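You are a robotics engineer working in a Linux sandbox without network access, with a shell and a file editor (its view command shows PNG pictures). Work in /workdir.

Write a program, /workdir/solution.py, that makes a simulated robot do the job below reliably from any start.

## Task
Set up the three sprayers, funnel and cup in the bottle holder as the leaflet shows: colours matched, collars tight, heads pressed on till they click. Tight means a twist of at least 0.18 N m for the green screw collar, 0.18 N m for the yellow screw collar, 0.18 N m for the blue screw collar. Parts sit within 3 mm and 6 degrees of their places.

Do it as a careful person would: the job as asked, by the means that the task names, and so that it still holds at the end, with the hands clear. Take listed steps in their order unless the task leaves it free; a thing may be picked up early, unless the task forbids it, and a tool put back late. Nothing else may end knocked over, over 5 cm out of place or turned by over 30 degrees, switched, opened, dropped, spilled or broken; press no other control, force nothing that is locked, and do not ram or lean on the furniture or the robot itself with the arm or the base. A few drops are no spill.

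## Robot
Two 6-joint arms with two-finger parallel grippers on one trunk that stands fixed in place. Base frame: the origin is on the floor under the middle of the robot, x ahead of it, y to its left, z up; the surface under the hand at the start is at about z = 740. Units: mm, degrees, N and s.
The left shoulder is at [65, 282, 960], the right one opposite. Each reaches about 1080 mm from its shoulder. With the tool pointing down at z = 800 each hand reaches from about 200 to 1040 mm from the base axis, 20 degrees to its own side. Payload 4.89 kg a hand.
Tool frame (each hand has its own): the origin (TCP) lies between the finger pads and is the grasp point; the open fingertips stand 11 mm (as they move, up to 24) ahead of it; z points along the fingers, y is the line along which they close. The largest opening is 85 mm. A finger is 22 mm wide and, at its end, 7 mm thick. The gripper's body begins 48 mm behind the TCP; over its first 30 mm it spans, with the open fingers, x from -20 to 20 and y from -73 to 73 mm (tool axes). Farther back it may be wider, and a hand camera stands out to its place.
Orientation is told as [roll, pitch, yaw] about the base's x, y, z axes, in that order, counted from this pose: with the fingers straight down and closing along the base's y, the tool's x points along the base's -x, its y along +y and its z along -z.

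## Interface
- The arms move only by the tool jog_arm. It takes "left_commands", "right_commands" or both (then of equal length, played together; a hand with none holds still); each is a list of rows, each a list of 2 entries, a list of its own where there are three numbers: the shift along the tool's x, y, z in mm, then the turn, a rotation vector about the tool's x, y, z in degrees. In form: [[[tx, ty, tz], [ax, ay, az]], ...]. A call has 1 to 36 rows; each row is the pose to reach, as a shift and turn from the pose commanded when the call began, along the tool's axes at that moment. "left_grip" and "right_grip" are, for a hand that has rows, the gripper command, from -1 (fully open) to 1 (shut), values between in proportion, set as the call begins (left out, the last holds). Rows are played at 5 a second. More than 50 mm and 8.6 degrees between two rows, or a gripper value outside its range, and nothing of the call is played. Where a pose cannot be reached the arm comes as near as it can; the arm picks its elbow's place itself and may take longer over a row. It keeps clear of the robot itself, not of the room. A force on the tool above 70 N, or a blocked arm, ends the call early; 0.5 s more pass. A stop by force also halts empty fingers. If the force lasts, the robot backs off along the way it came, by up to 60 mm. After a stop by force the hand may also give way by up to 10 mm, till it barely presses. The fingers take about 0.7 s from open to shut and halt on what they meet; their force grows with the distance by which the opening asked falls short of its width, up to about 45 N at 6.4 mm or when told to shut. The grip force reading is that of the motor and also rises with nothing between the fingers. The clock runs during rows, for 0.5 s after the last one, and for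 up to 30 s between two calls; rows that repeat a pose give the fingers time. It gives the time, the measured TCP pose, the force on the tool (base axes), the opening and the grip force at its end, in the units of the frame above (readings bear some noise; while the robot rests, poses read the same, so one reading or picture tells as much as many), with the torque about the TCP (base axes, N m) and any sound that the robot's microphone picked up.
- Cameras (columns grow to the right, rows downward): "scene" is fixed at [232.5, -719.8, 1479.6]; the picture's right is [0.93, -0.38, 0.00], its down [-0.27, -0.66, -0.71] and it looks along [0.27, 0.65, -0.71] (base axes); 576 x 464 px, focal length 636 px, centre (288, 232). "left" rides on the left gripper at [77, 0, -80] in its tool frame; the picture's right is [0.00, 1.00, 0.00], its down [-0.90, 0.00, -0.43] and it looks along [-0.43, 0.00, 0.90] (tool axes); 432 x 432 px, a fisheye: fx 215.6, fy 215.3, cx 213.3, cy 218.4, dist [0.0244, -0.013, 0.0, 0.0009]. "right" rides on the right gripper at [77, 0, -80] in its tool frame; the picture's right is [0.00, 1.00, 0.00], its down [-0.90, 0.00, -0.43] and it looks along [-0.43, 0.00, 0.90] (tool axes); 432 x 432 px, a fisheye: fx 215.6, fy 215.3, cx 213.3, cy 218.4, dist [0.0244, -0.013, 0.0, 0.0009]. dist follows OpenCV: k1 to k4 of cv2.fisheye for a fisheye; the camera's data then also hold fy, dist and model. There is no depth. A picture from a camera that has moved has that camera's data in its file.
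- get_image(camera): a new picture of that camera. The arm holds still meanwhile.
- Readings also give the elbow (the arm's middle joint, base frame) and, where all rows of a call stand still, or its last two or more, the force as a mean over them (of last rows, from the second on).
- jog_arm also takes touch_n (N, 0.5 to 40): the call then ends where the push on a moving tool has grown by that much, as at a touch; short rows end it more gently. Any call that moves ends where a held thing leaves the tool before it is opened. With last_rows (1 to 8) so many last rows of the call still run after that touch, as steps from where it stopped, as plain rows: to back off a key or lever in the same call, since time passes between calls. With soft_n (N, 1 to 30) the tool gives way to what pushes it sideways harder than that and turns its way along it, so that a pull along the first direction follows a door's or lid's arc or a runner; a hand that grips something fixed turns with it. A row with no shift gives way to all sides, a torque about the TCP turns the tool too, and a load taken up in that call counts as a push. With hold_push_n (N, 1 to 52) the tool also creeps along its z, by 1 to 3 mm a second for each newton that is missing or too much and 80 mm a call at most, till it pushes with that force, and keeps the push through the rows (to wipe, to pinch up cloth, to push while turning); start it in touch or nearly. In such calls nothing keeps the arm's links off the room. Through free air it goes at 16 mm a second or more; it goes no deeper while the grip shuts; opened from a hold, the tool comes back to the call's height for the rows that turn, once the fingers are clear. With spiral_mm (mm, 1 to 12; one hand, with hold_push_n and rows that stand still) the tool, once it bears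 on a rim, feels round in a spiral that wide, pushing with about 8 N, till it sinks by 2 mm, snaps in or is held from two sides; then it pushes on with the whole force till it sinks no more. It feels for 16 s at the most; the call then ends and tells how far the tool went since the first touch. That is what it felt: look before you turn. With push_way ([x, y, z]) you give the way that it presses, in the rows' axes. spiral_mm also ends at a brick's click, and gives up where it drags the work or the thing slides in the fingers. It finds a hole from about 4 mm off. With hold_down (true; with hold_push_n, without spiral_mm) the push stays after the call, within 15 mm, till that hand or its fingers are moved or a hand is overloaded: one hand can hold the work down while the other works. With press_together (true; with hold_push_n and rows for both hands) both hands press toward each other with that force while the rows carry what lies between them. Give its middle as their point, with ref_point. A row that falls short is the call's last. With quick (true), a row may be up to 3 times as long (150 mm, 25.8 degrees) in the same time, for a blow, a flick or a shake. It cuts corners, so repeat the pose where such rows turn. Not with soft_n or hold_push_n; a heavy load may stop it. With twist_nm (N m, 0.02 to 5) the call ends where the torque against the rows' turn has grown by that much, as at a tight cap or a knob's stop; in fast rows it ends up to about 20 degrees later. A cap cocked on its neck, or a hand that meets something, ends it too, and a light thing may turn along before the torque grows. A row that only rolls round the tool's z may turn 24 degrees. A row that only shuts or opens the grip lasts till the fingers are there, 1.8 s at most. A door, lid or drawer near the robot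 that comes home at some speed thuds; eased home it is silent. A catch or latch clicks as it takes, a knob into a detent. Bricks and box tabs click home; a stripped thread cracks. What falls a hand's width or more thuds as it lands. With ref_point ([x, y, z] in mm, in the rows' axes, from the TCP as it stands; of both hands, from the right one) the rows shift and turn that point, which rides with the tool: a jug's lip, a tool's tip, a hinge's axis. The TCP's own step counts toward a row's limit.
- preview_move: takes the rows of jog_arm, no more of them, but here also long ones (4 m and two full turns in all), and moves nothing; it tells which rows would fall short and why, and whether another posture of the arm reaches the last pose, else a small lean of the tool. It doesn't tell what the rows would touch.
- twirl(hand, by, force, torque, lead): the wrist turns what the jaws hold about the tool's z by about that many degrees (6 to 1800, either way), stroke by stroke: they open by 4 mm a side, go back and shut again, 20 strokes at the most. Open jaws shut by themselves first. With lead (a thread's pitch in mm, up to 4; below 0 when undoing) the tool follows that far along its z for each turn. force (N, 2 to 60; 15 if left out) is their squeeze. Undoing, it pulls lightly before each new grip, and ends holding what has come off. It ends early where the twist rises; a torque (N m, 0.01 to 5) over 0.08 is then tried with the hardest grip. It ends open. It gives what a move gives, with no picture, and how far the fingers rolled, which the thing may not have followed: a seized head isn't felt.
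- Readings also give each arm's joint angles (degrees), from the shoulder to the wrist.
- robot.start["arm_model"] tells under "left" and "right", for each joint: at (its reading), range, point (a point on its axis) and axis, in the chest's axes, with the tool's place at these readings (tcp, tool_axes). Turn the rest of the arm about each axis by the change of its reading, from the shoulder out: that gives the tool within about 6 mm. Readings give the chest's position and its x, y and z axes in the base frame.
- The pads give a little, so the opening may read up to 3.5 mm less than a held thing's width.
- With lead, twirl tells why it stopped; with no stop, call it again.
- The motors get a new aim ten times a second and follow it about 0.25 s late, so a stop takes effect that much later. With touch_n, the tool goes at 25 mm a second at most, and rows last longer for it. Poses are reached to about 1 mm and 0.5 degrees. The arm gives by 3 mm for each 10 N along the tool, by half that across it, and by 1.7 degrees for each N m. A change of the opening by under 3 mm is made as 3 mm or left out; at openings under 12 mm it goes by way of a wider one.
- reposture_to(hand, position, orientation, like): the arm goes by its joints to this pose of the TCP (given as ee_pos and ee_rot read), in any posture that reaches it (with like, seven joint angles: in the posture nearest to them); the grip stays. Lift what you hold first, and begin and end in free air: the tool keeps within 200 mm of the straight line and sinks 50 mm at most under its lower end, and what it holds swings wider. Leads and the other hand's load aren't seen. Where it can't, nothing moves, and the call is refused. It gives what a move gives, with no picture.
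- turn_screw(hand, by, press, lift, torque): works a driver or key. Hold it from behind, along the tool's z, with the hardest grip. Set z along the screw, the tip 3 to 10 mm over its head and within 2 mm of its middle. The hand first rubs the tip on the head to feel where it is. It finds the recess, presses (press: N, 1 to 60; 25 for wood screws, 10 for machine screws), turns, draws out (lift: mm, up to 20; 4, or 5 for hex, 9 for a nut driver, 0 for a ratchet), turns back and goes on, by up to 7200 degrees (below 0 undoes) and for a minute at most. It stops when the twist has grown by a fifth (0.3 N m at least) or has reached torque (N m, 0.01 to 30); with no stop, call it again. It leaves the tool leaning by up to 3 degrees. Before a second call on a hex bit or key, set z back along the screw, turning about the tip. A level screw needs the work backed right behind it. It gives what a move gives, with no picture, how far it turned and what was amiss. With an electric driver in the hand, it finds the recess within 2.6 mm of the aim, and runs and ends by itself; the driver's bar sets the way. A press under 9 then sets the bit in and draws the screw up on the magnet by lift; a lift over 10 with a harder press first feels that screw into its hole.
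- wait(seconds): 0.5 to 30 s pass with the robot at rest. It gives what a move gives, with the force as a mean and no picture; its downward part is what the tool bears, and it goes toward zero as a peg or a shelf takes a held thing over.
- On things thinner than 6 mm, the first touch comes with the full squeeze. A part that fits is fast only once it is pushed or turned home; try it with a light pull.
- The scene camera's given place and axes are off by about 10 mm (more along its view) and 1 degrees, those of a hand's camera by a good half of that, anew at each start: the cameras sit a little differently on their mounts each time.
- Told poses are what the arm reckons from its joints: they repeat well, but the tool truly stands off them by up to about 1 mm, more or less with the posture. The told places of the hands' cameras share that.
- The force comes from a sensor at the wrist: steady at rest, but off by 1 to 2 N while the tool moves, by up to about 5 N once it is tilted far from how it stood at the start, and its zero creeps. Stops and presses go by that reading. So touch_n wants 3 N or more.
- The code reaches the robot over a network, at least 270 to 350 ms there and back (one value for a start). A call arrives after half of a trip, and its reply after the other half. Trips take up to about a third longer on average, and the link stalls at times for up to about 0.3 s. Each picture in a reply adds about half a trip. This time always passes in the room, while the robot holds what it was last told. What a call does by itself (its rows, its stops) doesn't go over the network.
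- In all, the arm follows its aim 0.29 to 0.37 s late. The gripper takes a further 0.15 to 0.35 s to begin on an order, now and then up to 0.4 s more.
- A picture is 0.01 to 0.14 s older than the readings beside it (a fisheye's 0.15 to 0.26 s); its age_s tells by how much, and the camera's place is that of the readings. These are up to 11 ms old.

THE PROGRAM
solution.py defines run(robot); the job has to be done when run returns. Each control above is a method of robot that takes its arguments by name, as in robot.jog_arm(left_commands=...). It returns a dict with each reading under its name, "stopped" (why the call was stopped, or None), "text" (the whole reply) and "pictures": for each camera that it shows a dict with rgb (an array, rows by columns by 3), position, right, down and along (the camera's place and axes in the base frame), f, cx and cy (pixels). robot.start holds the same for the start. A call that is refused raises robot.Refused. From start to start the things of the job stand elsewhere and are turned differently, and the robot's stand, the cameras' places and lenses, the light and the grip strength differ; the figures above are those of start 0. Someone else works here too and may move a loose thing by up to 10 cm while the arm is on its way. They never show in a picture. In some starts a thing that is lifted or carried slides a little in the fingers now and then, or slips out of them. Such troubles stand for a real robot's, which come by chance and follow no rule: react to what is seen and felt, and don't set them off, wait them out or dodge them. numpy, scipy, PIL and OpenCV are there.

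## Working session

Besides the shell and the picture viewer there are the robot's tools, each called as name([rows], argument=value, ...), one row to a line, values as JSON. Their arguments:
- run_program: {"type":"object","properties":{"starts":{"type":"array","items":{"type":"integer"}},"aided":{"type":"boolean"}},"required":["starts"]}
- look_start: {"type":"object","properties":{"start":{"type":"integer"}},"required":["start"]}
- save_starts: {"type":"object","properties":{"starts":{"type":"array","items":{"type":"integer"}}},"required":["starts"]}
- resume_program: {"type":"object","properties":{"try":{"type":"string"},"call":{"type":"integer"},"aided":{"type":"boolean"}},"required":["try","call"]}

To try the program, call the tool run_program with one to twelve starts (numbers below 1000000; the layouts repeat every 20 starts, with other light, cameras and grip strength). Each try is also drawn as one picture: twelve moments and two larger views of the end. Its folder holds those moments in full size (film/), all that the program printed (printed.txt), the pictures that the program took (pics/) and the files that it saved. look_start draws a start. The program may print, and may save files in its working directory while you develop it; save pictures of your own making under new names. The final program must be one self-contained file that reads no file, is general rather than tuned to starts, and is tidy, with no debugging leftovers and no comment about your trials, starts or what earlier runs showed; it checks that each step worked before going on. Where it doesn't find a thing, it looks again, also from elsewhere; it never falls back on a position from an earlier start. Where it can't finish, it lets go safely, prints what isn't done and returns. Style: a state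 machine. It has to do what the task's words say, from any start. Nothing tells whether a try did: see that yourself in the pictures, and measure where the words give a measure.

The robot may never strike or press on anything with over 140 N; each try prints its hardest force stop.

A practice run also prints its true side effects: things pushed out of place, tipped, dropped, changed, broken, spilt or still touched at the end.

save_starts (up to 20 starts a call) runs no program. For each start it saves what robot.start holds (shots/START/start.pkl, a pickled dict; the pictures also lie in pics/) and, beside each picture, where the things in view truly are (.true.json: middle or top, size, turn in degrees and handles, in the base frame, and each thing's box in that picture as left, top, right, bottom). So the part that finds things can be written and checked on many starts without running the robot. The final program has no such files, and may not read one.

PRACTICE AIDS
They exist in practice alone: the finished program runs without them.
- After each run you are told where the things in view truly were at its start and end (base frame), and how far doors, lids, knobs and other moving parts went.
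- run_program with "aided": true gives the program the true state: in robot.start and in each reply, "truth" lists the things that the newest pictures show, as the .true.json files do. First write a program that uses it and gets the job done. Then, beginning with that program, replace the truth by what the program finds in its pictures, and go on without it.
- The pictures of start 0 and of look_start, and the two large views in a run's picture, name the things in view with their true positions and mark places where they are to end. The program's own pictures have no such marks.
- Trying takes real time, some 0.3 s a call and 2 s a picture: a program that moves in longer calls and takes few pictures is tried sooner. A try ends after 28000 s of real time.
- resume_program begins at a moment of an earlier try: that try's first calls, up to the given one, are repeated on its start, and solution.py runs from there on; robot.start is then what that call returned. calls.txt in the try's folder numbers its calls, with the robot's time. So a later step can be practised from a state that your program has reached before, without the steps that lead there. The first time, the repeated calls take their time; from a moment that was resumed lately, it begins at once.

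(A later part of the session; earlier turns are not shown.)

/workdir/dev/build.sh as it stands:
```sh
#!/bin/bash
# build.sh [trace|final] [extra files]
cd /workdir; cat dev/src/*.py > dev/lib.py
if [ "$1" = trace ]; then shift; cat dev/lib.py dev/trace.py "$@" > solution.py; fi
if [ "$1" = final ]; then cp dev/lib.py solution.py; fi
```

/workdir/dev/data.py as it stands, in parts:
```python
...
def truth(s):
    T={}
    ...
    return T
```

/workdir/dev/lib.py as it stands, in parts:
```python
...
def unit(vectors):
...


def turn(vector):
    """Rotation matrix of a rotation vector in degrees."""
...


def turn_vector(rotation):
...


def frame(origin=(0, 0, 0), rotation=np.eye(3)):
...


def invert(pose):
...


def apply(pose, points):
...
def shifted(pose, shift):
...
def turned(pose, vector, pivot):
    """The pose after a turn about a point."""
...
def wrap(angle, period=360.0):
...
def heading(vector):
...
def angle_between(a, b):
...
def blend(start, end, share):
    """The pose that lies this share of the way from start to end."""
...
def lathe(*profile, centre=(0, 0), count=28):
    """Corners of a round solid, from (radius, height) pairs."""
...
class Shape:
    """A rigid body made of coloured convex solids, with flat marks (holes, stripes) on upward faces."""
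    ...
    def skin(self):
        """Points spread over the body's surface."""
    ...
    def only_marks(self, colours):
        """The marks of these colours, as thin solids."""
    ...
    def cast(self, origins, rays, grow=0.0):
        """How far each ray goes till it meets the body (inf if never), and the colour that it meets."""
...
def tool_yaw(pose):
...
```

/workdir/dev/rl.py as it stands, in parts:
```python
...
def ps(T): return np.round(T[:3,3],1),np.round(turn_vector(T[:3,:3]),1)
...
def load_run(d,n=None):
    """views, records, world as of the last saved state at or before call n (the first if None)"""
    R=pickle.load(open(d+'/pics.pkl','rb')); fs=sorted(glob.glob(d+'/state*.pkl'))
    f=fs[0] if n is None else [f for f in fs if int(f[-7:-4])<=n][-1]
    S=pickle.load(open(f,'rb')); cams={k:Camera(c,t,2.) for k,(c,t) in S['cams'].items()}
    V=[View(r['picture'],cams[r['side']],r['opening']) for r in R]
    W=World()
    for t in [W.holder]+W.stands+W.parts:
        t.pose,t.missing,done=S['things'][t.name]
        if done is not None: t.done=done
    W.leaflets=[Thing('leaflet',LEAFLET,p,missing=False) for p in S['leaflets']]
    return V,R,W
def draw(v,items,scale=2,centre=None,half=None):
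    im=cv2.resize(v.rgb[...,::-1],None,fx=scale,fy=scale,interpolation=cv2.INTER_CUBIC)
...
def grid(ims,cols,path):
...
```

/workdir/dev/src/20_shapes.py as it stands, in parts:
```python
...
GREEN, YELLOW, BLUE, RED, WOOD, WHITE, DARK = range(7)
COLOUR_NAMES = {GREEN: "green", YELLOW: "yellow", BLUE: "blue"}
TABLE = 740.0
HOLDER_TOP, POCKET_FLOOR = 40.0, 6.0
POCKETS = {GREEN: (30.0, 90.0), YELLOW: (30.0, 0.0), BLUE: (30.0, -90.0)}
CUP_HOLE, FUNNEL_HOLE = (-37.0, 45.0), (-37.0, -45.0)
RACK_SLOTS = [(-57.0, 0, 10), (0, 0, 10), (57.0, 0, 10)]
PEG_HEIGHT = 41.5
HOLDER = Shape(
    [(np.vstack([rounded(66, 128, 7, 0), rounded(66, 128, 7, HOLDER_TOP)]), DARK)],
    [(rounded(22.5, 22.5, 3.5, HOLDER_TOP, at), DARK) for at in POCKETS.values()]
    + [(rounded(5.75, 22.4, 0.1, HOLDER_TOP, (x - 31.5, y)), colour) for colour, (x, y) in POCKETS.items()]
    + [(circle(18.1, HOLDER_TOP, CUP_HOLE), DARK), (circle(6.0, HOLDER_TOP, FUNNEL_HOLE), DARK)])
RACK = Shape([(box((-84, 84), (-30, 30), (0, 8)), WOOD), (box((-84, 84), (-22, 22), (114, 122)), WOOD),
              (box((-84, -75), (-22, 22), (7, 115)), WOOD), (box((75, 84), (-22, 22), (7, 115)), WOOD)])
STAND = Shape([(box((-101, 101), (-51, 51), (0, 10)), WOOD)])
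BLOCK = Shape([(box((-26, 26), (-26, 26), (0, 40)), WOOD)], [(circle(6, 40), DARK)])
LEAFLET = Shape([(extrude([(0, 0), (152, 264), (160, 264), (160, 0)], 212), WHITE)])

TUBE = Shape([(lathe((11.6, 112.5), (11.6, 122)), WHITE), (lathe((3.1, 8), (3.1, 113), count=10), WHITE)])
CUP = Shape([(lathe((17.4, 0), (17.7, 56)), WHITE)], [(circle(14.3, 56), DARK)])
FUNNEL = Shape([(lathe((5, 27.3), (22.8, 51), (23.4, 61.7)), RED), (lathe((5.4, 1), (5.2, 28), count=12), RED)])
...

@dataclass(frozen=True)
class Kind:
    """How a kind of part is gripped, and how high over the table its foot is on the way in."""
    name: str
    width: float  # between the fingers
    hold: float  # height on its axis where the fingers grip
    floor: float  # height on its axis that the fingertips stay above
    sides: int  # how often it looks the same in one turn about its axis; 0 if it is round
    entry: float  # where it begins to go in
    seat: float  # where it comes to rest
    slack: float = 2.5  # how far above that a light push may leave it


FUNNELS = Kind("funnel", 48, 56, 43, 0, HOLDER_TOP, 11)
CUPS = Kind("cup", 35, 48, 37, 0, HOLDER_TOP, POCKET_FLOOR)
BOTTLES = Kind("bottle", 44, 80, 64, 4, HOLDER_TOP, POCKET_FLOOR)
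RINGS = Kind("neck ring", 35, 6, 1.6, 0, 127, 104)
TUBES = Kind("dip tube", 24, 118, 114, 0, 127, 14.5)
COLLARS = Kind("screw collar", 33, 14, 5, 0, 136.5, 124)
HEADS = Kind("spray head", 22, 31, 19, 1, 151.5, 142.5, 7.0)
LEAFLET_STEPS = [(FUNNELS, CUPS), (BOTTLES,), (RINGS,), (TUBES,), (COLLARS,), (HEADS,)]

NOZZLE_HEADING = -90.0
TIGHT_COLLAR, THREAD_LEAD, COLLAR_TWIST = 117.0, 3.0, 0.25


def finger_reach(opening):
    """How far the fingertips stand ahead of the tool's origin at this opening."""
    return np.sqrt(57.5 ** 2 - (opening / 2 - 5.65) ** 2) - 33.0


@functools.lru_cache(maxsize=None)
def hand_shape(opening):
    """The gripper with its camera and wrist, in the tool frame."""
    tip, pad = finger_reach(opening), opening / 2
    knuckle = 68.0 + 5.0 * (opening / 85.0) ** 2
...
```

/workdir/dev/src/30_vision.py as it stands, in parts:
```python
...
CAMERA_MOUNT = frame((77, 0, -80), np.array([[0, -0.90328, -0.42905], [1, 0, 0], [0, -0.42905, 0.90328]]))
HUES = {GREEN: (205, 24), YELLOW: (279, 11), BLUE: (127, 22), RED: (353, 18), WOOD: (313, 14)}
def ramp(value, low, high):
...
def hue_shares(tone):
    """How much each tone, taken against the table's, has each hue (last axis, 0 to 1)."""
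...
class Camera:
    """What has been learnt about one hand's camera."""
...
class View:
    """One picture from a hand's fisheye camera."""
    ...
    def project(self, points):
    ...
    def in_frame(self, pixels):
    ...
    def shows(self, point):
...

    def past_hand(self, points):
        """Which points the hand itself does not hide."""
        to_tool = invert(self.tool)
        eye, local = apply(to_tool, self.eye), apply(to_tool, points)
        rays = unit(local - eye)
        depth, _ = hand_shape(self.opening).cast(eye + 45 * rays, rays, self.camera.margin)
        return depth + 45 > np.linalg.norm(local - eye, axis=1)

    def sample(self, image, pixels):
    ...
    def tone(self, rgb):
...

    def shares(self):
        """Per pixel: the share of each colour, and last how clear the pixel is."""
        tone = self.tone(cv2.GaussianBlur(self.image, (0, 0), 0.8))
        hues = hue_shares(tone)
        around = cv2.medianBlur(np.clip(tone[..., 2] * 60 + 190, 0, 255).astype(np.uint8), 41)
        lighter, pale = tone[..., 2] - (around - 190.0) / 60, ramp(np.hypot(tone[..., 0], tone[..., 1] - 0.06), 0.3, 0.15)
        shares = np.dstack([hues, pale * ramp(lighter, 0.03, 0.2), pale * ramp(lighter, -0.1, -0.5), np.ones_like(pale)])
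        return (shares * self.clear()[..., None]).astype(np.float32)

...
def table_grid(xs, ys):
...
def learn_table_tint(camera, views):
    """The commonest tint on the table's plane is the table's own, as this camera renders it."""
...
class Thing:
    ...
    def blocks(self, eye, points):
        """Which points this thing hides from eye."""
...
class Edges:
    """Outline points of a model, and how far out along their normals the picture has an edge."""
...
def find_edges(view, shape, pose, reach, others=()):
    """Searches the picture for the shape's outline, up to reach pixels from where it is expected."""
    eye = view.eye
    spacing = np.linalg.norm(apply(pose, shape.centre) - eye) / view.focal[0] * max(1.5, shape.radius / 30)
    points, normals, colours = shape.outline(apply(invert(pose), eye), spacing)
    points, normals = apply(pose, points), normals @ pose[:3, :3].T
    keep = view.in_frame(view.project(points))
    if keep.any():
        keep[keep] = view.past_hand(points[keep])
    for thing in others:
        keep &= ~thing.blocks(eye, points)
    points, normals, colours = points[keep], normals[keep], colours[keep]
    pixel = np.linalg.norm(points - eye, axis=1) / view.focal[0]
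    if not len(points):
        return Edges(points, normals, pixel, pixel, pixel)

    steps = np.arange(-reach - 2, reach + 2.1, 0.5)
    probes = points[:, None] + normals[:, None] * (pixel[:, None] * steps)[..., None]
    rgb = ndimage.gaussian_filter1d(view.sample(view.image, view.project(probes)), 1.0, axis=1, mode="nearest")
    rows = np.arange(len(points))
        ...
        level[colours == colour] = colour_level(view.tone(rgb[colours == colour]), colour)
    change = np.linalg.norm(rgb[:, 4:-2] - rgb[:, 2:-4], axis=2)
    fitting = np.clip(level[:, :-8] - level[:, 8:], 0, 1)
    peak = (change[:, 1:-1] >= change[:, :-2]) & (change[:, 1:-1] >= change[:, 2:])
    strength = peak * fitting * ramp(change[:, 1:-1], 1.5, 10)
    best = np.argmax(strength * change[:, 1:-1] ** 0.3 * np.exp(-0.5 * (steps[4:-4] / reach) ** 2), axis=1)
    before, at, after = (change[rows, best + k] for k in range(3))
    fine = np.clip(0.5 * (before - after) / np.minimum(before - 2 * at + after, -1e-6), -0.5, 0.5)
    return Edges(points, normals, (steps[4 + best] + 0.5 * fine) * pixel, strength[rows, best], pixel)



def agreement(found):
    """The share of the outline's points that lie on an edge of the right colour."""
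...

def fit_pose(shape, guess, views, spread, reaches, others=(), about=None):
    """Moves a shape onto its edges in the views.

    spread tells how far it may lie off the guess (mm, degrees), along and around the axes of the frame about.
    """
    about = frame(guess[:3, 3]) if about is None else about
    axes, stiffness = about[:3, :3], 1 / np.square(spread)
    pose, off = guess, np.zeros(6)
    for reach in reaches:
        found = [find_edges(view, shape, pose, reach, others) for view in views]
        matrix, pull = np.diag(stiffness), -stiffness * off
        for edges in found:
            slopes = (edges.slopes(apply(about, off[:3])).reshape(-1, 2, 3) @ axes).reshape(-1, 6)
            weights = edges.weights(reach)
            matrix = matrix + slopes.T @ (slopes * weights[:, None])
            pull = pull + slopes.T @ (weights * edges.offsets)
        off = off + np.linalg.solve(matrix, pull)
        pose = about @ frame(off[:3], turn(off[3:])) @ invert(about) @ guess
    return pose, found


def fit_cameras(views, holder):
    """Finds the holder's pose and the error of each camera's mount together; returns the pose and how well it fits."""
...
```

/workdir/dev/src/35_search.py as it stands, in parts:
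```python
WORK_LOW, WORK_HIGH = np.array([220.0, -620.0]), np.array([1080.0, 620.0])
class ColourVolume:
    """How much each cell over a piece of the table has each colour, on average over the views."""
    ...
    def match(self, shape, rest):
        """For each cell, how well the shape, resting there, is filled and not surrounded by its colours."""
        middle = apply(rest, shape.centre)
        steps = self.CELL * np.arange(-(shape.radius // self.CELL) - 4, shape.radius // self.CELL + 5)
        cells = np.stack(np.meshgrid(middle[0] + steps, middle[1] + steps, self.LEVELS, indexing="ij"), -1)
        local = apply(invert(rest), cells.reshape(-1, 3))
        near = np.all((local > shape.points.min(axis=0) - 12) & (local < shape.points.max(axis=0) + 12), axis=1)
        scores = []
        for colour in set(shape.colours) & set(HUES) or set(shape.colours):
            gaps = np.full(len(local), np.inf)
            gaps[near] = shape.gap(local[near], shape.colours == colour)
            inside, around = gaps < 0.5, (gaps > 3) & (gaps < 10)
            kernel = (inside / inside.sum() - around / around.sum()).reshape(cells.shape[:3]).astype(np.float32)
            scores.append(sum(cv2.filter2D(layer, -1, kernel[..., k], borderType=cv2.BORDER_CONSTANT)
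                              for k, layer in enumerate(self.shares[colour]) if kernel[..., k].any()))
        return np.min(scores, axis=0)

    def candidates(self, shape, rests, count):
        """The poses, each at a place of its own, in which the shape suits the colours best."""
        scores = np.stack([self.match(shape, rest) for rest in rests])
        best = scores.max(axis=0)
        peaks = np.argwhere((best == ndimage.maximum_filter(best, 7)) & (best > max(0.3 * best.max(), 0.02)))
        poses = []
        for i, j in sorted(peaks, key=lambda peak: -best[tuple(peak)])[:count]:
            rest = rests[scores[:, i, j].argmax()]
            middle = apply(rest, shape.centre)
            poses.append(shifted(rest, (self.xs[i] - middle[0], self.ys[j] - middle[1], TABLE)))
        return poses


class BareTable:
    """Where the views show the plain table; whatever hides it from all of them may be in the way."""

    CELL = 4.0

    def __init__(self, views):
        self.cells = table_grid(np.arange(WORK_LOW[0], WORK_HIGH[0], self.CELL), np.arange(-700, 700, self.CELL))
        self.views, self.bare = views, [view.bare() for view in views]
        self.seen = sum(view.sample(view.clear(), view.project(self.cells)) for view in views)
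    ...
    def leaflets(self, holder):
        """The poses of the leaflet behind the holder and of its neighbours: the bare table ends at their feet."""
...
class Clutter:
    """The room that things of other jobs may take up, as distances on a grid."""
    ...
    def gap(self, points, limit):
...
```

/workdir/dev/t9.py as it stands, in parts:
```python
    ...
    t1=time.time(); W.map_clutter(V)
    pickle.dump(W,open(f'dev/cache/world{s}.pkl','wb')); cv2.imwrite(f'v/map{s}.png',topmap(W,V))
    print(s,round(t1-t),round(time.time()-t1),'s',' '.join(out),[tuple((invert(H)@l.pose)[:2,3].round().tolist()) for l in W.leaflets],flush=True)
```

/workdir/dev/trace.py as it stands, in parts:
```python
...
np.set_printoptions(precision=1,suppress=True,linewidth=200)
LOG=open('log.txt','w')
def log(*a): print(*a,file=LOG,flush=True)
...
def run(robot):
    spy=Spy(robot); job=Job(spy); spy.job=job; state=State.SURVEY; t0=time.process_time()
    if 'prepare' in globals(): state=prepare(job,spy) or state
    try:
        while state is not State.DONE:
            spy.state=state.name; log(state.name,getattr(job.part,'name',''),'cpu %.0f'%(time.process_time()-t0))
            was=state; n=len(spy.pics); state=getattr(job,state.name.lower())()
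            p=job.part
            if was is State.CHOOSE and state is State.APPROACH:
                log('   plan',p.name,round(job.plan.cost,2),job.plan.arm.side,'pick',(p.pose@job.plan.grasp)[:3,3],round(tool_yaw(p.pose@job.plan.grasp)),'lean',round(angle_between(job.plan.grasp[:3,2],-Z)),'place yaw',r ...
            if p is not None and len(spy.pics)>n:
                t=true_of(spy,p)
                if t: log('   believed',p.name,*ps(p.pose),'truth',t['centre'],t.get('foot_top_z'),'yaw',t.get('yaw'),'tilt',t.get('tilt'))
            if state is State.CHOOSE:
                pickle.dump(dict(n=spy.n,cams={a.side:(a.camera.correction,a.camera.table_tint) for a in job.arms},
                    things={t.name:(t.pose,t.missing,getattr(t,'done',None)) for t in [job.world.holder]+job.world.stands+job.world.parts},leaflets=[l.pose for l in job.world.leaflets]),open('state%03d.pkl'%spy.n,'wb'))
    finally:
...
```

```bash
cd /workdir && python - <<'E'
p='dev/src/20_shapes.py'; s=open(p).read()
s=s.replace('''TUBE = Shape([(lathe((11.6, 112.5), (11.6, 122)), WHITE), (lathe((3.1, 8), (3.1, 113), count=10), WHITE)])''',
'''PEG = Shape([(lathe((9, 0), (9, PEG_HEIGHT), count=12), WOOD), (lathe((5, 40), (5, 52), count=12), WOOD)])

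TUBE = Shape([(lathe((11.6, 112.5), (11.6, 122)), WHITE), (lathe((7.6, 103), (7.6, 113), count=16), WHITE),
              (lathe((3.1, 8), (3.1, 104), count=10), WHITE), (lathe((3.3, 0), (3.3, 8), count=10), DARK)])''')
s=s.replace('''212), WHITE)])

PEG''','''212), WHITE)])
PEG''')
a=s.index("@dataclass(frozen=True)\nclass Kind"); b=s.index("LEAFLET_STEPS")
s=s[:a]+'''@dataclass(frozen=True)
class Hold:
    """A place where the fingers can take a part."""
    middle: tuple
    width: float
    depth: float  # how far past the middle the fingertips reach when they come from above
    azimuth: float = 0.0  # of the line along which they close, from the part's y


@dataclass(frozen=True)
class Kind:
    name: str
    sides: int  # how often it looks the same in one turn about its axis; 0 if it is round
    holds: tuple  # the best one first
    lying: tuple  # the turns (rotation vectors) that lay it on its side
    entry: float  # height of its foot over the table where it begins to go in
    seat: float  # and where it comes to rest
    slack: float = 2.5  # how far above that a light push may leave it
    stands: bool = True  # on the bare table


ON_ITS_SIDE = ((0, 90, 0),)
FUNNELS = Kind("funnel", 0, (Hold((0, 0, 56), 47, 13), Hold((0, 0, 14), 11, 8)), ((0, 71, 0),), HOLDER_TOP, 11,
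               stands=False)
CUPS = Kind("cup", 0, (Hold((0, 0, 48), 35, 11), Hold((0, 0, 28), 35, 11), Hold((0, 0, 10), 35, 8)), ON_ITS_SIDE,
            HOLDER_TOP, POCKET_FLOOR)
BOTTLES = Kind("bottle", 4, (Hold((0, 0, 80), 44, 16), Hold((0, 0, 50), 44, 14), Hold((0, 0, 20), 44, 14)), ON_ITS_SIDE,
               HOLDER_TOP, POCKET_FLOOR)
RINGS = Kind("neck ring", 0, (Hold((0, 0, 6), 35, 4.4),), ON_ITS_SIDE, 127, 104)
TUBES = Kind("dip tube", 0, (Hold((0, 0, 118), 24, 4.4), Hold((0, 0, 85), 6, 6), Hold((0, 0, 30), 6, 6)),
             ((0, 85.6, 0),), 127, 14.5, stands=False)
COLLARS = Kind("screw collar", 0, (Hold((0, 0, 14), 33, 9),), ON_ITS_SIDE, 136.5, 124)
HEADS = Kind("spray head", 1, (Hold((0, 0, 31), 22, 12), Hold((0, 0, 31), 22, 12, 180), Hold((12.5, 0, 29), 74, 9, 90),
                               Hold((12.5, 0, 29), 74, 9, 270)), ((90, 0, 0), (-90, 0, 0)), 151.5, 142.5, 7.0, False)
'''+s[b:]
open(p,'w').write(s)

p='dev/src/30_vision.py'; s=open(p).read()
s=s.replace('''    def shares(self):
        """Per pixel''','''    def shares(self):
        """Per pixel''')
s=s.replace('''    return Edges(points, normals, (steps[4 + best] + 0.5 * fine) * pixel, strength[rows, best], pixel)



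''','''    return Edges(points, normals, (steps[4 + best] + 0.5 * fine) * pixel, strength[rows, best], pixel)


''')
s=s.replace('''    def past_hand(self, points):''','''    def unhidden(self, points, others):
        """Which points lie in the picture, hidden neither by the hand nor by the other things."""
        keep = self.in_frame(self.project(points))
        if keep.any():
            keep[keep] = self.past_hand(points[keep])
        for thing in others:
            keep &= ~thing.blocks(self.eye, points)
        return keep

    def past_hand(self, points):''')
s=s.replace('''    keep = view.in_frame(view.project(points))
    if keep.any():
        keep[keep] = view.past_hand(points[keep])
    for thing in others:
        keep &= ~thing.blocks(eye, points)
''','''    keep = view.unhidden(points, others)
''')
s=s.replace('''def fit_pose(''','''def colour_match(shape, pose, views, others):
    """The share of the shape's visible surface that has the right hue in the views, or none if it is white."""
    matches = [np.zeros(2)]
    for view in views:
        eye = apply(invert(pose), view.eye)
        rays = unit(shape.skin[::1 + len(shape.skin) // 150] - eye)
        depth, colours = shape.cast(eye, rays, -1.2)
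        met = np.isfinite(depth)
        points, colours = apply(pose, eye + rays[met] * depth[met, None]), colours[met]
        keep = view.unhidden(points, others)
        if keep.any():
            hues = hue_shares(view.tone(view.sample(view.image, view.project(points[keep])[None])[0]))
            shares = np.column_stack([hues, 1 - hues.max(axis=1), 1 - hues.max(axis=1)])
            matches.append(shares[np.arange(len(shares)), colours[keep]])
    return float(np.concatenate(matches).mean())


def fit_pose(''')
open(p,'w').write(s)

p='dev/src/35_search.py'; s=open(p).read()
a=s.index("    def candidates(self"); b=s.index("class BareTable")
s=s[:a]+'''    def candidates(self, shape, rests, places, each=1):
        """At each of the places that suit the shape's colours best, the poses in which it suits them best."""
        scores = np.stack([self.match(shape, rest) for rest in rests])
        best = scores.max(axis=0)
        peaks = np.argwhere((best == ndimage.maximum_filter(best, 9)) & (best > max(0.3 * best.max(), 0.02)))
        poses = []
        for peak in sorted(peaks, key=lambda peak: -best[tuple(peak)])[:places]:
            low = np.maximum(peak - 6, 0)
            window = scores[:, low[0]:peak[0] + 7, low[1]:peak[1] + 7]
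            for index in np.argsort(-window.max(axis=(1, 2)))[:each]:
                i, j = low + np.unravel_index(window[index].argmax(), window[index].shape)
                middle = apply(rests[index], shape.centre)
                poses.append(shifted(rests[index], (self.xs[i] - middle[0], self.ys[j] - middle[1], TABLE)))
        return poses


'''+s[b:]
s=s.replace("kernel = (inside / inside.sum() - around / around.sum())","kernel = (inside / max(inside.sum(), 1) - around / around.sum())")
open(p,'w').write(s)
E
cat > dev/src/40_world.py <<'E'


# ---------------------------------------------------------------- what is known of the table

FOUND = 0.45


@dataclass(eq=False)
class Part(Thing):
    kind: Kind = None
    colour: int = None
    done: bool = False
    tries: int = 0

    @property
    def spot(self):
        """Its place in the holder, from above."""
        return {FUNNELS: FUNNEL_HOLE, CUPS: CUP_HOLE}.get(self.kind) or POCKETS[self.colour]


def make_parts():
    def coloured(kind, shape_of):
        return [Part(f"{name} {kind.name}", shape_of(colour), sides=kind.sides, kind=kind, colour=colour)
                for colour, name in COLOUR_NAMES.items()]

    return ([Part("funnel", FUNNEL, kind=FUNNELS), Part("cup", CUP, kind=CUPS)] + coloured(BOTTLES, bottle_shape)
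            + coloured(RINGS, ring_shape) + coloured(TUBES, lambda colour: TUBE) + coloured(COLLARS, collar_shape)
            + coloured(HEADS, head_shape))


def spins(sides, height=0.0, step=15.0):
    """The upright poses, at this height, in which a thing with so many like sides looks different."""
    return [frame(height * Z, turn(yaw * Z)) for yaw in (np.arange(0, 360 / sides, step) if sides else [0])]


def resting(shape, rotation, height=0.0):
    """The pose with this rotation whose middle is over the origin and whose lowest point is at this height."""
    middle = rotation @ shape.centre
    return frame((-middle[0], -middle[1], height - (shape.points @ rotation[2]).min()), rotation)


def tumbles(part, height):
    """Poses in which a part that has fallen may lie or lean."""
    if part.sides == 1:
        tilts = [turn(roll * X) @ turn(nod * Y) for roll in (30, 60, 90, 120, 180, 240, 270, 300, 330) for nod in (-15, 15)]
        tilts += [turn(vector) for vector in part.kind.lying]
    else:
        tilts = [turn(part.kind.lying[0])] + [turn(angle * Y) for angle in (20, 45, 65, 110, 135, 180)]
    step = 7.5 if part.shape.radius > 55 else 15.0
    return [resting(part.shape, spin[:3, :3] @ tilt, height) for tilt in tilts for spin in spins(1, step=step)]


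def upright(pose):
    return angle_between(pose[:3, 2], Z) < 8


def nearest_views(views, point, count):
    return sorted((view for view in views if view.shows(point)), key=lambda view: np.linalg.norm(view.eye - point))[:count]


class World:
    def __init__(self):
        self.holder = Thing("holder", HOLDER, sides=1)
        self.rack = Thing("tube rack", RACK, sides=2)
        self.stands = [self.rack, Thing("head stand", STAND, sides=2), Thing("funnel block", BLOCK, sides=4)]
        self.parts = make_parts()
        self.pegs, self.leaflets, self.clutter = [], [], None

    def things(self, *left_out):
        return [thing for thing in [self.holder] + self.stands + self.pegs + self.parts + self.leaflets
                if not thing.missing and thing not in left_out]

    def part(self, kind, colour):
        return next(part for part in self.parts if part.kind is kind and part.colour == colour)

    def seat(self, part):
        """The part's pose in the holder."""
        return self.holder.pose @ frame((*part.spot, part.kind.seat), turn(NOZZLE_HEADING * Z))

    def seated(self, part):
        """Whether the part is in its place, within 3 mm and 5 degrees; a collar may be screwed down from there."""
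        seat = self.seat(part)
        across, up = np.linalg.norm((part.pose - seat)[:2, 3]), (part.pose - seat)[2, 3]
        off = wrap(heading(part.pose[:3, 0]) - heading(seat[:3, 0]), 360 / part.sides) if part.sides else 0
        lowest = TIGHT_COLLAR - part.kind.seat - 3 if part.kind is COLLARS else -3
        return across < 3 and lowest < up < 3 and max(abs(off), angle_between(part.pose[:3, 2], Z)) < 5

    def blocker(self, part):
        """The stray part that takes up this part's place, if there is one."""
        points = apply(self.seat(part), part.shape.skin)
        return next((other for other in self.parts
                     if other is not part and not other.done and not other.missing and other.gap(points, 1) < 0), None)

    def sight_seat(self, part, view):
        """The middle of the part's place, going by where this view shows the thing that takes it."""
        if part.kind in (FUNNELS, CUPS, BOTTLES):
            base, spot = self.holder, part.spot
        else:
            base, spot = self.part(COLLARS if part.kind is HEADS else BOTTLES, part.colour), (0, 0)
        pose, _ = fit_pose(base.shape, base.pose, [view], (0.5, 0.5, 0.01, 0.01, 0.01, 0.05), (4, 2, 2), self.things(base))
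        return np.append(apply(pose, (*spot, 0))[:2], TABLE + part.kind.seat)

    def support(self, point):
        """The height over the table of what would bear a thing that stands at this point."""
        local = apply(invert(self.holder.pose), point)[:2]
        if min(np.linalg.norm(local - spot) for spot in [*POCKETS.values(), CUP_HOLE, FUNNEL_HOLE]) < 14:
            return POCKET_FLOOR
        tops = [thing.shape.points[:, 2].max() for thing in [self.holder] + self.stands[1:]
                if not thing.missing and thing.gap(np.array([[*point[:2], TABLE + 5]]), 1) < 0]
        return max(tops, default=0.0)

    def standing_guesses(self, thing, volume):
        """Upright poses that are worth a closer look."""
        if thing in self.stands:
            return volume.candidates(thing.shape, spins(thing.sides, step=7.5), 3)
        seats = [self.seat(part) for part in self.parts if part.kind is thing.kind and not part.done and thing.tries]
        if thing.kind is TUBES:
            return seats + [self.rack.pose @ frame(slot) for slot in RACK_SLOTS if not self.rack.missing]
        if thing.kind is HEADS:
            poses = volume.candidates(thing.shape, spins(1, PEG_HEIGHT), 3)
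            return seats + poses + [turned(pose, 180 * Z, apply(pose, 7 * X)) for pose in poses]
        sign = CUP.only_marks([DARK]) if thing.kind is CUPS else thing.shape
        poses = volume.candidates(sign, spins(thing.sides) + spins(thing.sides, HOLDER_TOP), 6)
        return seats + [frame((*pose[:2, 3], TABLE + self.support(pose[:3, 3]))) @ spin
                        for pose in poses for spin in spins(thing.sides, step=30)]

    def measure(self, thing, guess, views, loose, free=False):
        """The thing's pose near a guess, and how well it suits the views.

        loose is how far off the guess may be (mm); its height and lean are trusted unless free is set.
        """
        middle = apply(guess, thing.shape.centre)
        views = nearest_views(views, middle, 4)
        if not views:
            return guess, 0.0
        height, lean = (loose, 2 * loose) if free else (0.05 if len(views) < 3 else 0.3, 0.02)
        spread = (loose, loose, height, lean, lean, 2 * loose if thing.sides or not upright(guess) else 0.01)
        reach = np.clip(1.2 * loose * views[0].focal[0] / np.linalg.norm(views[0].eye - middle), 2, 10).round()
        others = self.things(thing)
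        pose, found = fit_pose(thing.shape, guess, views, spread, (reach, reach // 2 + 1, 2, 2), others, frame(middle))
        return pose, agreement(found) * ramp(colour_match(thing.shape, pose, views, others), 0.2, 0.65)

    def vacant(self, thing, pose):
        """Whether no other thing is known to be there."""
        points = apply(pose, thing.shape.skin)
        return all(np.mean(other.shape.gap(apply(invert(other.pose), points)) < 1) < 0.4
                   for other in self.things(thing, self.holder, *self.pegs) if other.gap(points, 1) < 1
                   and not (getattr(other, "done", False) and thing.kind in (RINGS, TUBES, COLLARS) and upright(pose)))

    def standing_matches(self, thing, views, volume):
        return [self.measure(thing, guess, views, 7) for guess in self.standing_guesses(thing, volume)
                if self.vacant(thing, guess)]

    def fallen_matches(self, part, views, volume):
        """Fits of a part that may lie in any way; one that leans has to fit clearly better than one that lies flat."""
        guesses = volume.candidates(part.shape, tumbles(part, 0) + tumbles(part, HOLDER_TOP)[::2], 4, 24 * (1 + part.sides % 4))
        fits = sorted((self.measure(part, guess, views, 7) for guess in guesses if self.vacant(part, guess)),
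                      key=lambda fit: -fit[1])[:10]
        leaning = [self.measure(part, self.measure(part, pose, views, 6, True)[0], views, 3, True) for pose, _ in fits]
        return fits + [(pose, score - 0.07) for pose, score in leaning]

    def take_stock(self, views, low=WORK_LOW, high=WORK_HIGH, fallen=False):
        """Searches this piece of the table for what is missing; returns each thing's best match, found or not."""
        volume, best = ColourVolume(views, np.maximum(low, WORK_LOW), np.minimum(high, WORK_HIGH)), {}
        for group in (self.stands, self.parts):
            matches = []
            for thing in (thing for thing in group if thing.missing):
                fits = self.standing_matches(thing, views, volume)
                if fallen and group is self.parts and max((score for _, score in fits), default=0) < 0.75:
                    fits += self.fallen_matches(thing, views, volume)
                matches += [(score, pose, thing) for pose, score in fits]
            for score, pose, thing in sorted(matches, key=lambda match: -match[0]):
                if thing not in best and self.vacant(thing, pose):
                    best[thing] = pose, score
                    if score > FOUND:
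                        thing.pose, thing.missing = self.measure(thing, pose, views, 3)[0], False
        self.note_pegs()
        return best

    def note_pegs(self):
        """Each head that stands at the height of the pegs tells where one of them is."""
        for head in self.parts:
            if head.kind is HEADS and not head.missing and upright(head.pose) and abs(head.pose[2, 3] - TABLE - PEG_HEIGHT) < 3:
                foot = np.append(head.pose[:2, 3], TABLE)
                self.pegs = [peg for peg in self.pegs if np.linalg.norm(peg.pose[:3, 3] - foot) > 40]
                self.pegs.append(Thing("peg", PEG, frame(foot), missing=False))

    def recheck(self, views):
        """Marks as missing whatever the views should show well and do not."""
        for thing in self.stands + self.parts:
            near = [] if thing.missing else [view for view in nearest_views(views, thing.middle, 4)
                                            if np.linalg.norm(view.eye - thing.middle) < 400]
            seen = sum(len(find_edges(view, thing.shape, thing.pose, 2, self.things(thing)).points) for view in near)
            if len(near) > 1 and seen > 80 and self.measure(thing, thing.pose, near, 3)[1] < 0.25:
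                thing.missing, thing.done = True, False

    def map_clutter(self, views):
        table = BareTable(views)
        self.leaflets = [Thing("leaflet", LEAFLET, pose, missing=False) for pose in table.leaflets(self.holder.pose)]
        self.clutter = Clutter(table, self.things())

    def touches(self, points, *left_out):
        """Whether the points meet the table or a known thing."""
        return min([points[:, 2].min() - TABLE] + [thing.gap(points, 1) for thing in self.things(*left_out)]) < 0.6

    def crowding(self, points, room, *left_out):
        """0 if the points keep this much room from everything, more if not, and inf if they are in a known thing."""
        gaps = np.array([points[:, 2].min() - TABLE] + [thing.gap(points, room) for thing in self.things(*left_out)])
        if gaps.min() < 0.6:
            return np.inf
        if self.clutter is not None:
            gaps = np.append(gaps, self.clutter.gap(points, room + 4) - 4)
        return float(3 * np.sum(np.clip(1 - gaps / room, 0, 3) ** 3))

    def free_spots(self, part):
        """A few places on the table, in front of the holder, that have the most room around them."""
        def room(spot):
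            points = np.array([spot + 10 * Z, spot + 100 * Z])
            return min([self.clutter.gap(points, 130)] + [thing.gap(points, 130) for thing in self.things(part)])

        cells = table_grid(np.arange(410, 680, 20), np.arange(-300, 301, 20)).reshape(-1, 3)
        spots = []
        for cell in sorted(cells, key=lambda cell: 0.05 * np.linalg.norm(cell - part.middle) - room(cell)):
            if len(spots) < 4 and all(np.linalg.norm(cell - spot) > 90 for spot in spots):
                spots.append(cell)
        return spots
E
cat > dev/src/50_arms.py <<'E'


# ---------------------------------------------------------------- arms

DOWN = np.diag([-1.0, 1.0, -1.0])
WIDEST = 85.3
JOINT_HOUSING = 68 * unit(np.array([corner for corner in itertools.product((-1, 0, 1), repeat=3) if any(corner)]))


def tool_pose(position, yaw):
    """The pose of a tool that points straight down."""
    return frame(position, turn(yaw * Z) @ DOWN)


def lookout(point, yaw, distance, pitch):
    """The tool pose from which the camera has this point well in view."""
    rotation = turn(yaw * Z) @ turn(pitch * Y) @ DOWN
    return frame(point - rotation @ (CAMERA_MOUNT[:3, 3] + distance * np.array([-0.3, 0, 0.954])), rotation)


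def distance_between(a, b):
    """How far two poses are apart, in mm and in degrees."""
    move = invert(a) @ b
    return np.array([np.linalg.norm(move[:3, 3]), np.linalg.norm(turn_vector(move[:3, :3]))])


class Arm:
    """One arm with its gripper and camera; keeps track of the pose that was last commanded."""

    def __init__(self, robot, side):
        self.robot, self.side, self.camera = robot, side, Camera()
        self.sign = 1 if side == "left" else -1
        self.shoulder = np.array([60.0, 420.0 * self.sign, 960.0])
        self.rest = tool_pose((450, 450 * self.sign, 1100), 0)
        self.reply = robot.start
        self.aim = self.pose

    def read(self, name):
        return np.array(self.reply[f"{self.side}_{name}"], float)

    @property
    def pose(self):
        rotation = Rotation.from_euler("xyz", self.read("ee_rot"), degrees=True).as_matrix()
        return frame(self.read("ee_pos"), rotation @ DOWN)

    @property
    def opening(self):
        return float(self.read("opening"))

    def at(self, pose):
        return bool(np.all(distance_between(pose, self.pose) < (4, 2)))

    def wrist(self, position, axis):
        """For a tool at this position and along this axis: the way its last link points, and the two joints before it."""
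        offset = position - 242 * axis - self.shoulder
        out = np.arctan2(offset[1], offset[0]) + self.sign * np.arcsin(134 / max(np.hypot(*offset[:2]), 134))
        side = np.array([-np.sin(out), np.cos(out), 0])
        link = unit(np.cross(axis, side))
        joint = self.shoulder + offset - 100 * link
        return link, joint, joint + 127 * self.sign * side

    def roll(self, pose):
        """The angle of the last joint, from the middle of its range."""
        return -heading(-self.wrist(pose[:3, 3], pose[:3, 2])[0] @ pose[:3, :3] * (1, -1, 1))

    def strain(self, pose):
        """How awkward the pose is for this arm: near 0 if easy, inf if out of reach."""
        forearm = self.wrist(pose[:3, 3], pose[:3, 2])[2] - self.shoulder
        stretch, roll = np.linalg.norm(forearm), self.roll(pose)
        if stretch > 808 or np.hypot(*forearm[:2]) < 150 or forearm[0] < 40 or abs(roll) > 155:
            return np.inf
        return 0.1 * (roll / 150) ** 2 + 0.3 * ramp(stretch, 700, 808) + 0.3 * ramp(-self.sign * pose[1, 3], -100, 400)

    def body(self, pose, opening):
        """Points on the hand and wrist."""
        _, inner, outer = self.wrist(pose[:3, 3], pose[:3, 2])
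        return np.vstack([apply(pose, hand_shape(int(opening)).skin)]
                         + [centre + JOINT_HOUSING for centre in (inner, (inner + outer) / 2, outer)])

    def between(self, start, goal, share):
        """A pose on the way from start to goal, along which the last joint turns evenly within its range."""
        position, axis = ((1 - share) * start[:3, column] + share * goal[:3, column] for column in (3, 2))
        axis, roll = unit(axis), (1 - share) * self.roll(start) + share * self.roll(goal)
        x = -turn(-roll * axis) @ self.wrist(position, axis)[0]
        return frame(position, np.column_stack([x, np.cross(axis, x), axis]))

    def jog(self, poses, opening=None, **options):
        """Plays one call of rows; True if the tool got to the last one."""
        moves = [invert(self.aim) @ pose for pose in poses]
        rows = {f"{self.side}_commands": [[move[:3, 3].tolist(), turn_vector(move[:3, :3]).tolist()] for move in moves]}
        if opening is not None:
            rows[f"{self.side}_grip"] = float(np.clip(1 - 2 * opening / WIDEST, -1, 1))
        self.reply = self.robot.jog_arm(**rows, **options)
        arrived = not self.reply["stopped"] and self.at(poses[-1])
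        if not arrived or "hold_push_n" in options:
            self.aim = self.pose
        else:
            free = not options and np.linalg.norm(moves[-1][:3, 3]) > 15
            self.aim = blend(poses[-1], self.pose, 0.6 * free)
        return arrived

    def go(self, *goals, step=40.0, opening=None, **options):
        """Moves through the goals in straight lines; True if the tool got to the last one."""
        poses = []
        for start, goal in zip((self.aim,) + goals, goals):
            count = int(max(distance_between(start, goal) / (step, 6.5))) + 1
            poses += [blend(start, goal, k / count) for k in range(1, count + 1)]
        calls = np.array_split(np.array(poses), -(-len(poses) // 26))
        return all(self.jog(rows, opening, **options) for rows in calls)

    def grip(self, opening):
        self.jog([self.aim] * 2, opening)

    def push_down(self, force, **options):
        """Bears down with this force where the tool stands."""
        self.jog([self.aim] * 5, hold_push_n=force, push_way=(-self.aim[2, :3]).tolist(), **options)

    def twirl(self, by, **options):
        self.reply = self.robot.twirl(hand=self.side, by=by, **options)
        self.aim = self.pose

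    def look(self):
        picture = self.robot.get_image(camera=self.side)["pictures"][self.side]
        return View(picture, self.camera, self.opening)
E
cat > dev/src/60_plan.py <<'E'


# ---------------------------------------------------------------- choosing grasps and routes

FINGER_ROOM, HOVER, STEEPEST = 15, 65.0, 56.0


@dataclass
class Place:
    """Somewhere to put a part."""
    poses: np.ndarray  # any of these will do
    cost: float = 0.0
    depth: float = 0.0  # how far the part goes in
    final: bool = False


@dataclass
class Plan:
    """How a part is to be moved."""
    cost: float
    arm: Arm = None
    hold: Hold = None
    grasp: np.ndarray = None  # the tool's pose in the part's frame
    start: np.ndarray = None
    goal: np.ndarray = None
    place: Place = None

    @property
    def opening(self):
        return min(self.hold.width + FINGER_ROOM, WIDEST)


def likenesses(part, pose):
    """The poses in which the part looks as it does in this one."""
    if not part.sides and not upright(pose) and not upright(pose @ frame(rotation=DOWN)):
        pose = pose @ frame(rotation=turn(heading(pose[2, :3]) * Z))
    return np.array([pose @ spin for spin in spins(1, step=360 / part.sides if part.sides else 15.0)])


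def final_place(world, part):
    return Place(likenesses(part, world.seat(part)), 0.0, part.kind.entry - part.kind.seat, True)


def places_between(world, part):
    """Where the part can be stood up, or at least laid down in the open, to be taken anew."""
    def around(rotation, yaws):
        return np.array([frame(spot) @ resting(part.shape, turn(yaw * Z) @ rotation) for spot in spots for yaw in yaws])

    spots = world.free_spots(part)
    places = [Place(around(turn(side) @ spin[:3, :3], (135, 180, 225) if part.sides != 1 else range(0, 360, 45)), 7.0)
              for side in part.kind.lying for spin in spins(1, step=360 if part.sides == 1 else 180)]
    if part.kind.stands:
        places.append(Place(around(np.eye(3), range(0, 360, 15)), 3.0))
    pegs = [peg.pose @ spin for peg in world.pegs for spin in spins(1, PEG_HEIGHT)
            if not world.touches(apply(peg.pose @ spin, part.shape.skin), part, peg)] if part.kind is HEADS else []
    return places + [Place(np.array(pegs), 3.0, 12.0)] * bool(pegs)


def grasp_on(part, hold, pitch, poses):
    """The tool's pose on a part, so deep that its fingertips just clear what the part rests on in each of the poses.

    Returns the pose and how poor the grip is, or None if the pads would not cover the hold.
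    """
    rotation = turn(hold.azimuth * Z) @ turn(pitch * Y) @ DOWN
    across, depth = (grid.ravel() for grid in np.meshgrid(np.arange(-7, 8), np.arange(hold.depth, 2.4, -0.5)))
    fits = np.ones(len(depth), bool)
    for pose in poses:
        up = pose[2, :3] @ rotation
        room = hold.depth if upright(pose) else pose[2, :3] @ hold.middle - (part.shape.points @ pose[2, :3]).min() - 1.2
        fits &= 11 * abs(up[0]) - across * up[0] - depth * up[2] + (hold.width / 2 + 7) * abs(up[1]) <= room + 0.3
    if not fits.any():
        return None
    flaws = np.where(fits, (hold.depth - depth + 1.2 * np.abs(across)) / 12, np.inf)
    best = flaws.argmin()
    tool = frame(hold.middle + rotation @ (across[best], 0, depth[best] - finger_reach(hold.width)), rotation)
    clear = hand_shape(int(hold.width) + 4).gap(apply(invert(tool), part.shape.skin)).min() > 0
    return (tool, flaws[best]) if clear else None


def leans(poses, rotation):
    """For each pose of a part: how far from straight down a tool with this rotation on it points (inf if unfit)."""
    tools = poses[:, 2, :3] @ rotation
    angles = np.degrees(np.arccos(np.clip(-tools[:, 2], -1, 1)))
    return np.where((angles < STEEPEST) & (np.abs(tools[:, 1]) < 0.6), angles, np.inf)


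def easiest(world, part, plan, poses, limit):
    """Of these poses of the part, the one to which the hand comes down most easily, and what that costs."""
    arm, best = plan.arm, (limit, None)
    costs = [lean / 30 + (max(arm.strain(pose @ plan.grasp), arm.strain(shifted(pose @ plan.grasp, 110 * Z)))
                          if lean / 30 < limit else np.inf) for pose, lean in zip(poses, leans(poses, plan.grasp[:3, :3]))]
    for index in np.argsort(costs):
        if costs[index] >= best[0]:
            break
        body = arm.body(poses[index] @ plan.grasp, plan.opening)
        if not world.touches(body, part):
            cost = costs[index] + world.crowding(np.vstack([body + up * Z for up in (9, 25, 45, 75, 110)]), 10, part)
            best = min(best, (cost, poses[index]), key=lambda choice: choice[0])
    return best if best[1] is not None else (np.inf, None)


def plan_move(world, arms, part, places):
    """The cheapest way to take the part to one of the places; the tool leans only where it has to."""
    starts, options = likenesses(part, part.pose), []
    for place, (rank, hold), pitch in itertools.product(places, enumerate(part.kind.holds), range(-174, 181, 6)):
        rotation = turn(hold.azimuth * Z) @ turn(pitch * Y) @ DOWN
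        ends = [(angles.min(), poses[angles.argmin()]) for poses in (starts, place.poses) for angles in [leans(poses, rotation)]]
        if np.isfinite(ends[0][0] + ends[1][0]) and (made := grasp_on(part, hold, pitch, [pose for _, pose in ends])):
            cost = place.cost + made[1] + 1.0 * (hold.middle != part.kind.holds[0].middle) + abs(ends[0][0] - ends[1][0]) / 100
            options += [(cost + (ends[0][0] + ends[1][0]) / 30, Plan(cost, arm, hold, made[0], place=place)) for arm in arms]
    best = Plan(np.inf)
    for least, plan in sorted(options, key=lambda option: option[0]):
        if least >= best.cost:
            break
        taking, plan.start = easiest(world, part, plan, starts, best.cost - plan.cost)
        putting, plan.goal = easiest(world, part, plan, plan.place.poses, best.cost - plan.cost - taking)
        plan.cost += taking + putting
        best = min(best, plan, key=lambda plan: plan.cost)
    return best


def plan_route(world, arm, goal, load=None, held=None):
    """Waypoints up, across and down to the goal; a load goes no higher than it takes to pass everything with room to spare."""
    ends, best = [arm.aim, goal if load is None else shifted(goal, 20 * Z)], (np.inf, [])
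    count = int(max(np.linalg.norm((goal - arm.aim)[:3, 3]) / 24, abs(arm.roll(goal) - arm.roll(arm.aim)) / 6,
                    distance_between(arm.aim, goal)[1] / 6)) + 2
    lowest = max(min(pose[2, 3] for pose in ends), TABLE + 170 if load is None else 0)
    for level in np.arange(lowest, max(lowest, 1100) + 1, 15):
        start, end = (shifted(pose, max(level - pose[2, 3], 0) * Z) for pose in ends)
        way = [arm.between(start, end, share) for share in np.linspace(0, 1, count)]
        swept = [arm.body(pose, arm.opening)[::2] for pose in way]
        swept += [apply(pose @ held, load.shape.skin) for pose in way if load is not None]
        crowding = world.crowding(np.vstack(swept), 22, load)
        cost = min(crowding, 1e4 - level) + level / 300 + 1e4 * sum(np.isinf(arm.strain(pose)) for pose in way)
        best = min(best, (cost, way), key=lambda route: route[0])
        if crowding == 0:
            break
    return best[1] + [goal]
E
cat > dev/src/70_job.py <<'E'


# ---------------------------------------------------------------- the job

class State(Enum):
    SURVEY = auto()
    CHOOSE = auto()
    SEARCH = auto()
    APPROACH = auto()
    GRIP = auto()
    CARRY = auto()
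    ALIGN = auto()
    INSERT = auto()
    PRESS = auto()
    RELEASE = auto()
    CHECK = auto()
    TIGHTEN = auto()
    INSPECT = auto()
    LEAVE = auto()
    DONE = auto()


class GiveUp(Exception):
    """The job cannot be finished."""


SURVEY_HEIGHT = 1035.0
SURVEY_SPOTS = [(480, 330), (650, 330), (810, 330), (810, 110), (650, 110), (480, 110)]
HOLDER_LOOKS = [(-85, 280, 0), (0, 260, 0), (85, 280, 0), (0, 300, -20), (0, 280, 15)]
MOST_TRIES = 12


class Job:
    """The state machine: each state is a method that does one step, checks it and names the next state."""

    def __init__(self, robot):
        self.robot, self.world = robot, World()
        self.arms = [Arm(robot, "left"), Arm(robot, "right")]
        self.arm = self.arms[0]
        self.part = self.plan = None
        self.held = None  # the held part's pose in the tool's frame
        self.sighted = None  # and that pose as the camera last made it out
        self.pushes = 0

    def step(self, state):
        try:
            return getattr(self, state.name.lower())()
        except (GiveUp, self.robot.Refused) as reason:
            print(f"Stopping: {reason}")
            return State.DONE if state is State.LEAVE else State.LEAVE

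    # -- moving and looking

    def use(self, arm):
        """Makes this the working arm; the other one gets out of the way."""
        for other in self.arms:
            if other is not arm and not other.at(other.rest) and not any(self.travel(other, other.rest) for _ in range(2)):
                raise GiveUp(f"the {other.side} arm cannot get out of the way")
        self.arm = arm

    def travel(self, arm, goal, opening=None):
        load = None if self.held is None else self.part
        way = plan_route(self.world, arm, goal, load, self.held)
        return arm.go(*way, step=40 if load is None else 25, opening=opening)

    def look_from(self, pose):
        self.travel(self.arm, pose)
        return self.arm.look()

    def look_around(self, point):
        """Pictures of a point from all the sides that an arm can get to."""
        def lookouts(arm):
            poses = [next((pose for distance, pitch in ((280, -15), (280, 0), (340, -10), (340, 10), (420, 0))
                           for pose in [lookout(point, yaw, distance, pitch)] if np.isfinite(arm.strain(pose))
                           and self.world.crowding(arm.body(pose, WIDEST), 20) == 0), None) for yaw in (-120, -45, 45, 120)]
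            return sorted((pose for pose in poses if pose is not None), key=arm.roll)

        self.use(max(self.arms, key=lambda arm: len(lookouts(arm)) + 0.5 * (arm is self.arm)))
        return [self.look_from(pose) for pose in lookouts(self.arm)]

    # -- the held part

    def holding(self):
        return -4.5 < self.arm.opening - self.plan.hold.width < 3

    def left_to_go(self):
        """How far the held part is above its goal."""
        return (self.arm.pose @ self.held - self.plan.goal)[2, 3]

    def over_goal(self, height):
        return shifted(self.plan.goal, height * Z) @ invert(self.held)

    def sight_held(self, view, guess):
        """The held part's pose in the tool's frame, and how well it fits; between the pads it can only slide and pivot."""
        pads = view.tool @ frame(apply(self.held, self.plan.hold.middle))
        pose, found = fit_pose(self.part.shape, view.tool @ guess, [view], (1.0, 0.2, 2.0, 0.2, 4.0, 0.2), (6, 4, 3, 2, 2),
                               self.world.things(self.part), pads)
        return invert(view.tool) @ pose, agreement(found)

    def follow_slide(self, view):
        """Finds out whether the part has slid in the fingers since it was last seen, and allows for that."""
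        middle, down = apply(self.sighted, self.plan.hold.middle), -view.tool[2, :3] * (1, 0, 1)
        fits = [self.sight_held(view, shifted(turned(self.sighted, angle * Y, middle), slide * down))
                for slide in (0, 4, 8) for angle in (0, -6, 6, -12, 12, -20, 20)]
        pose = max(fits, key=lambda fit: fit[1] + 0.05 * (fit is fits[0]))[0]
        shift, angle = apply(pose, self.plan.hold.middle) - middle, turn_vector(pose[:3, :3] @ self.sighted[:3, :3].T)[1]
        slid = np.linalg.norm(np.cross(shift, unit(middle - CAMERA_MOUNT[:3, 3]))) > 1.0 or abs(angle) > 2.5
        if slid:
            print(f"The {self.part.name} has slid in the fingers.")
            self.held = shifted(turned(self.held, angle * Y, apply(self.held, self.plan.hold.middle)), shift * (1, 0, 1))
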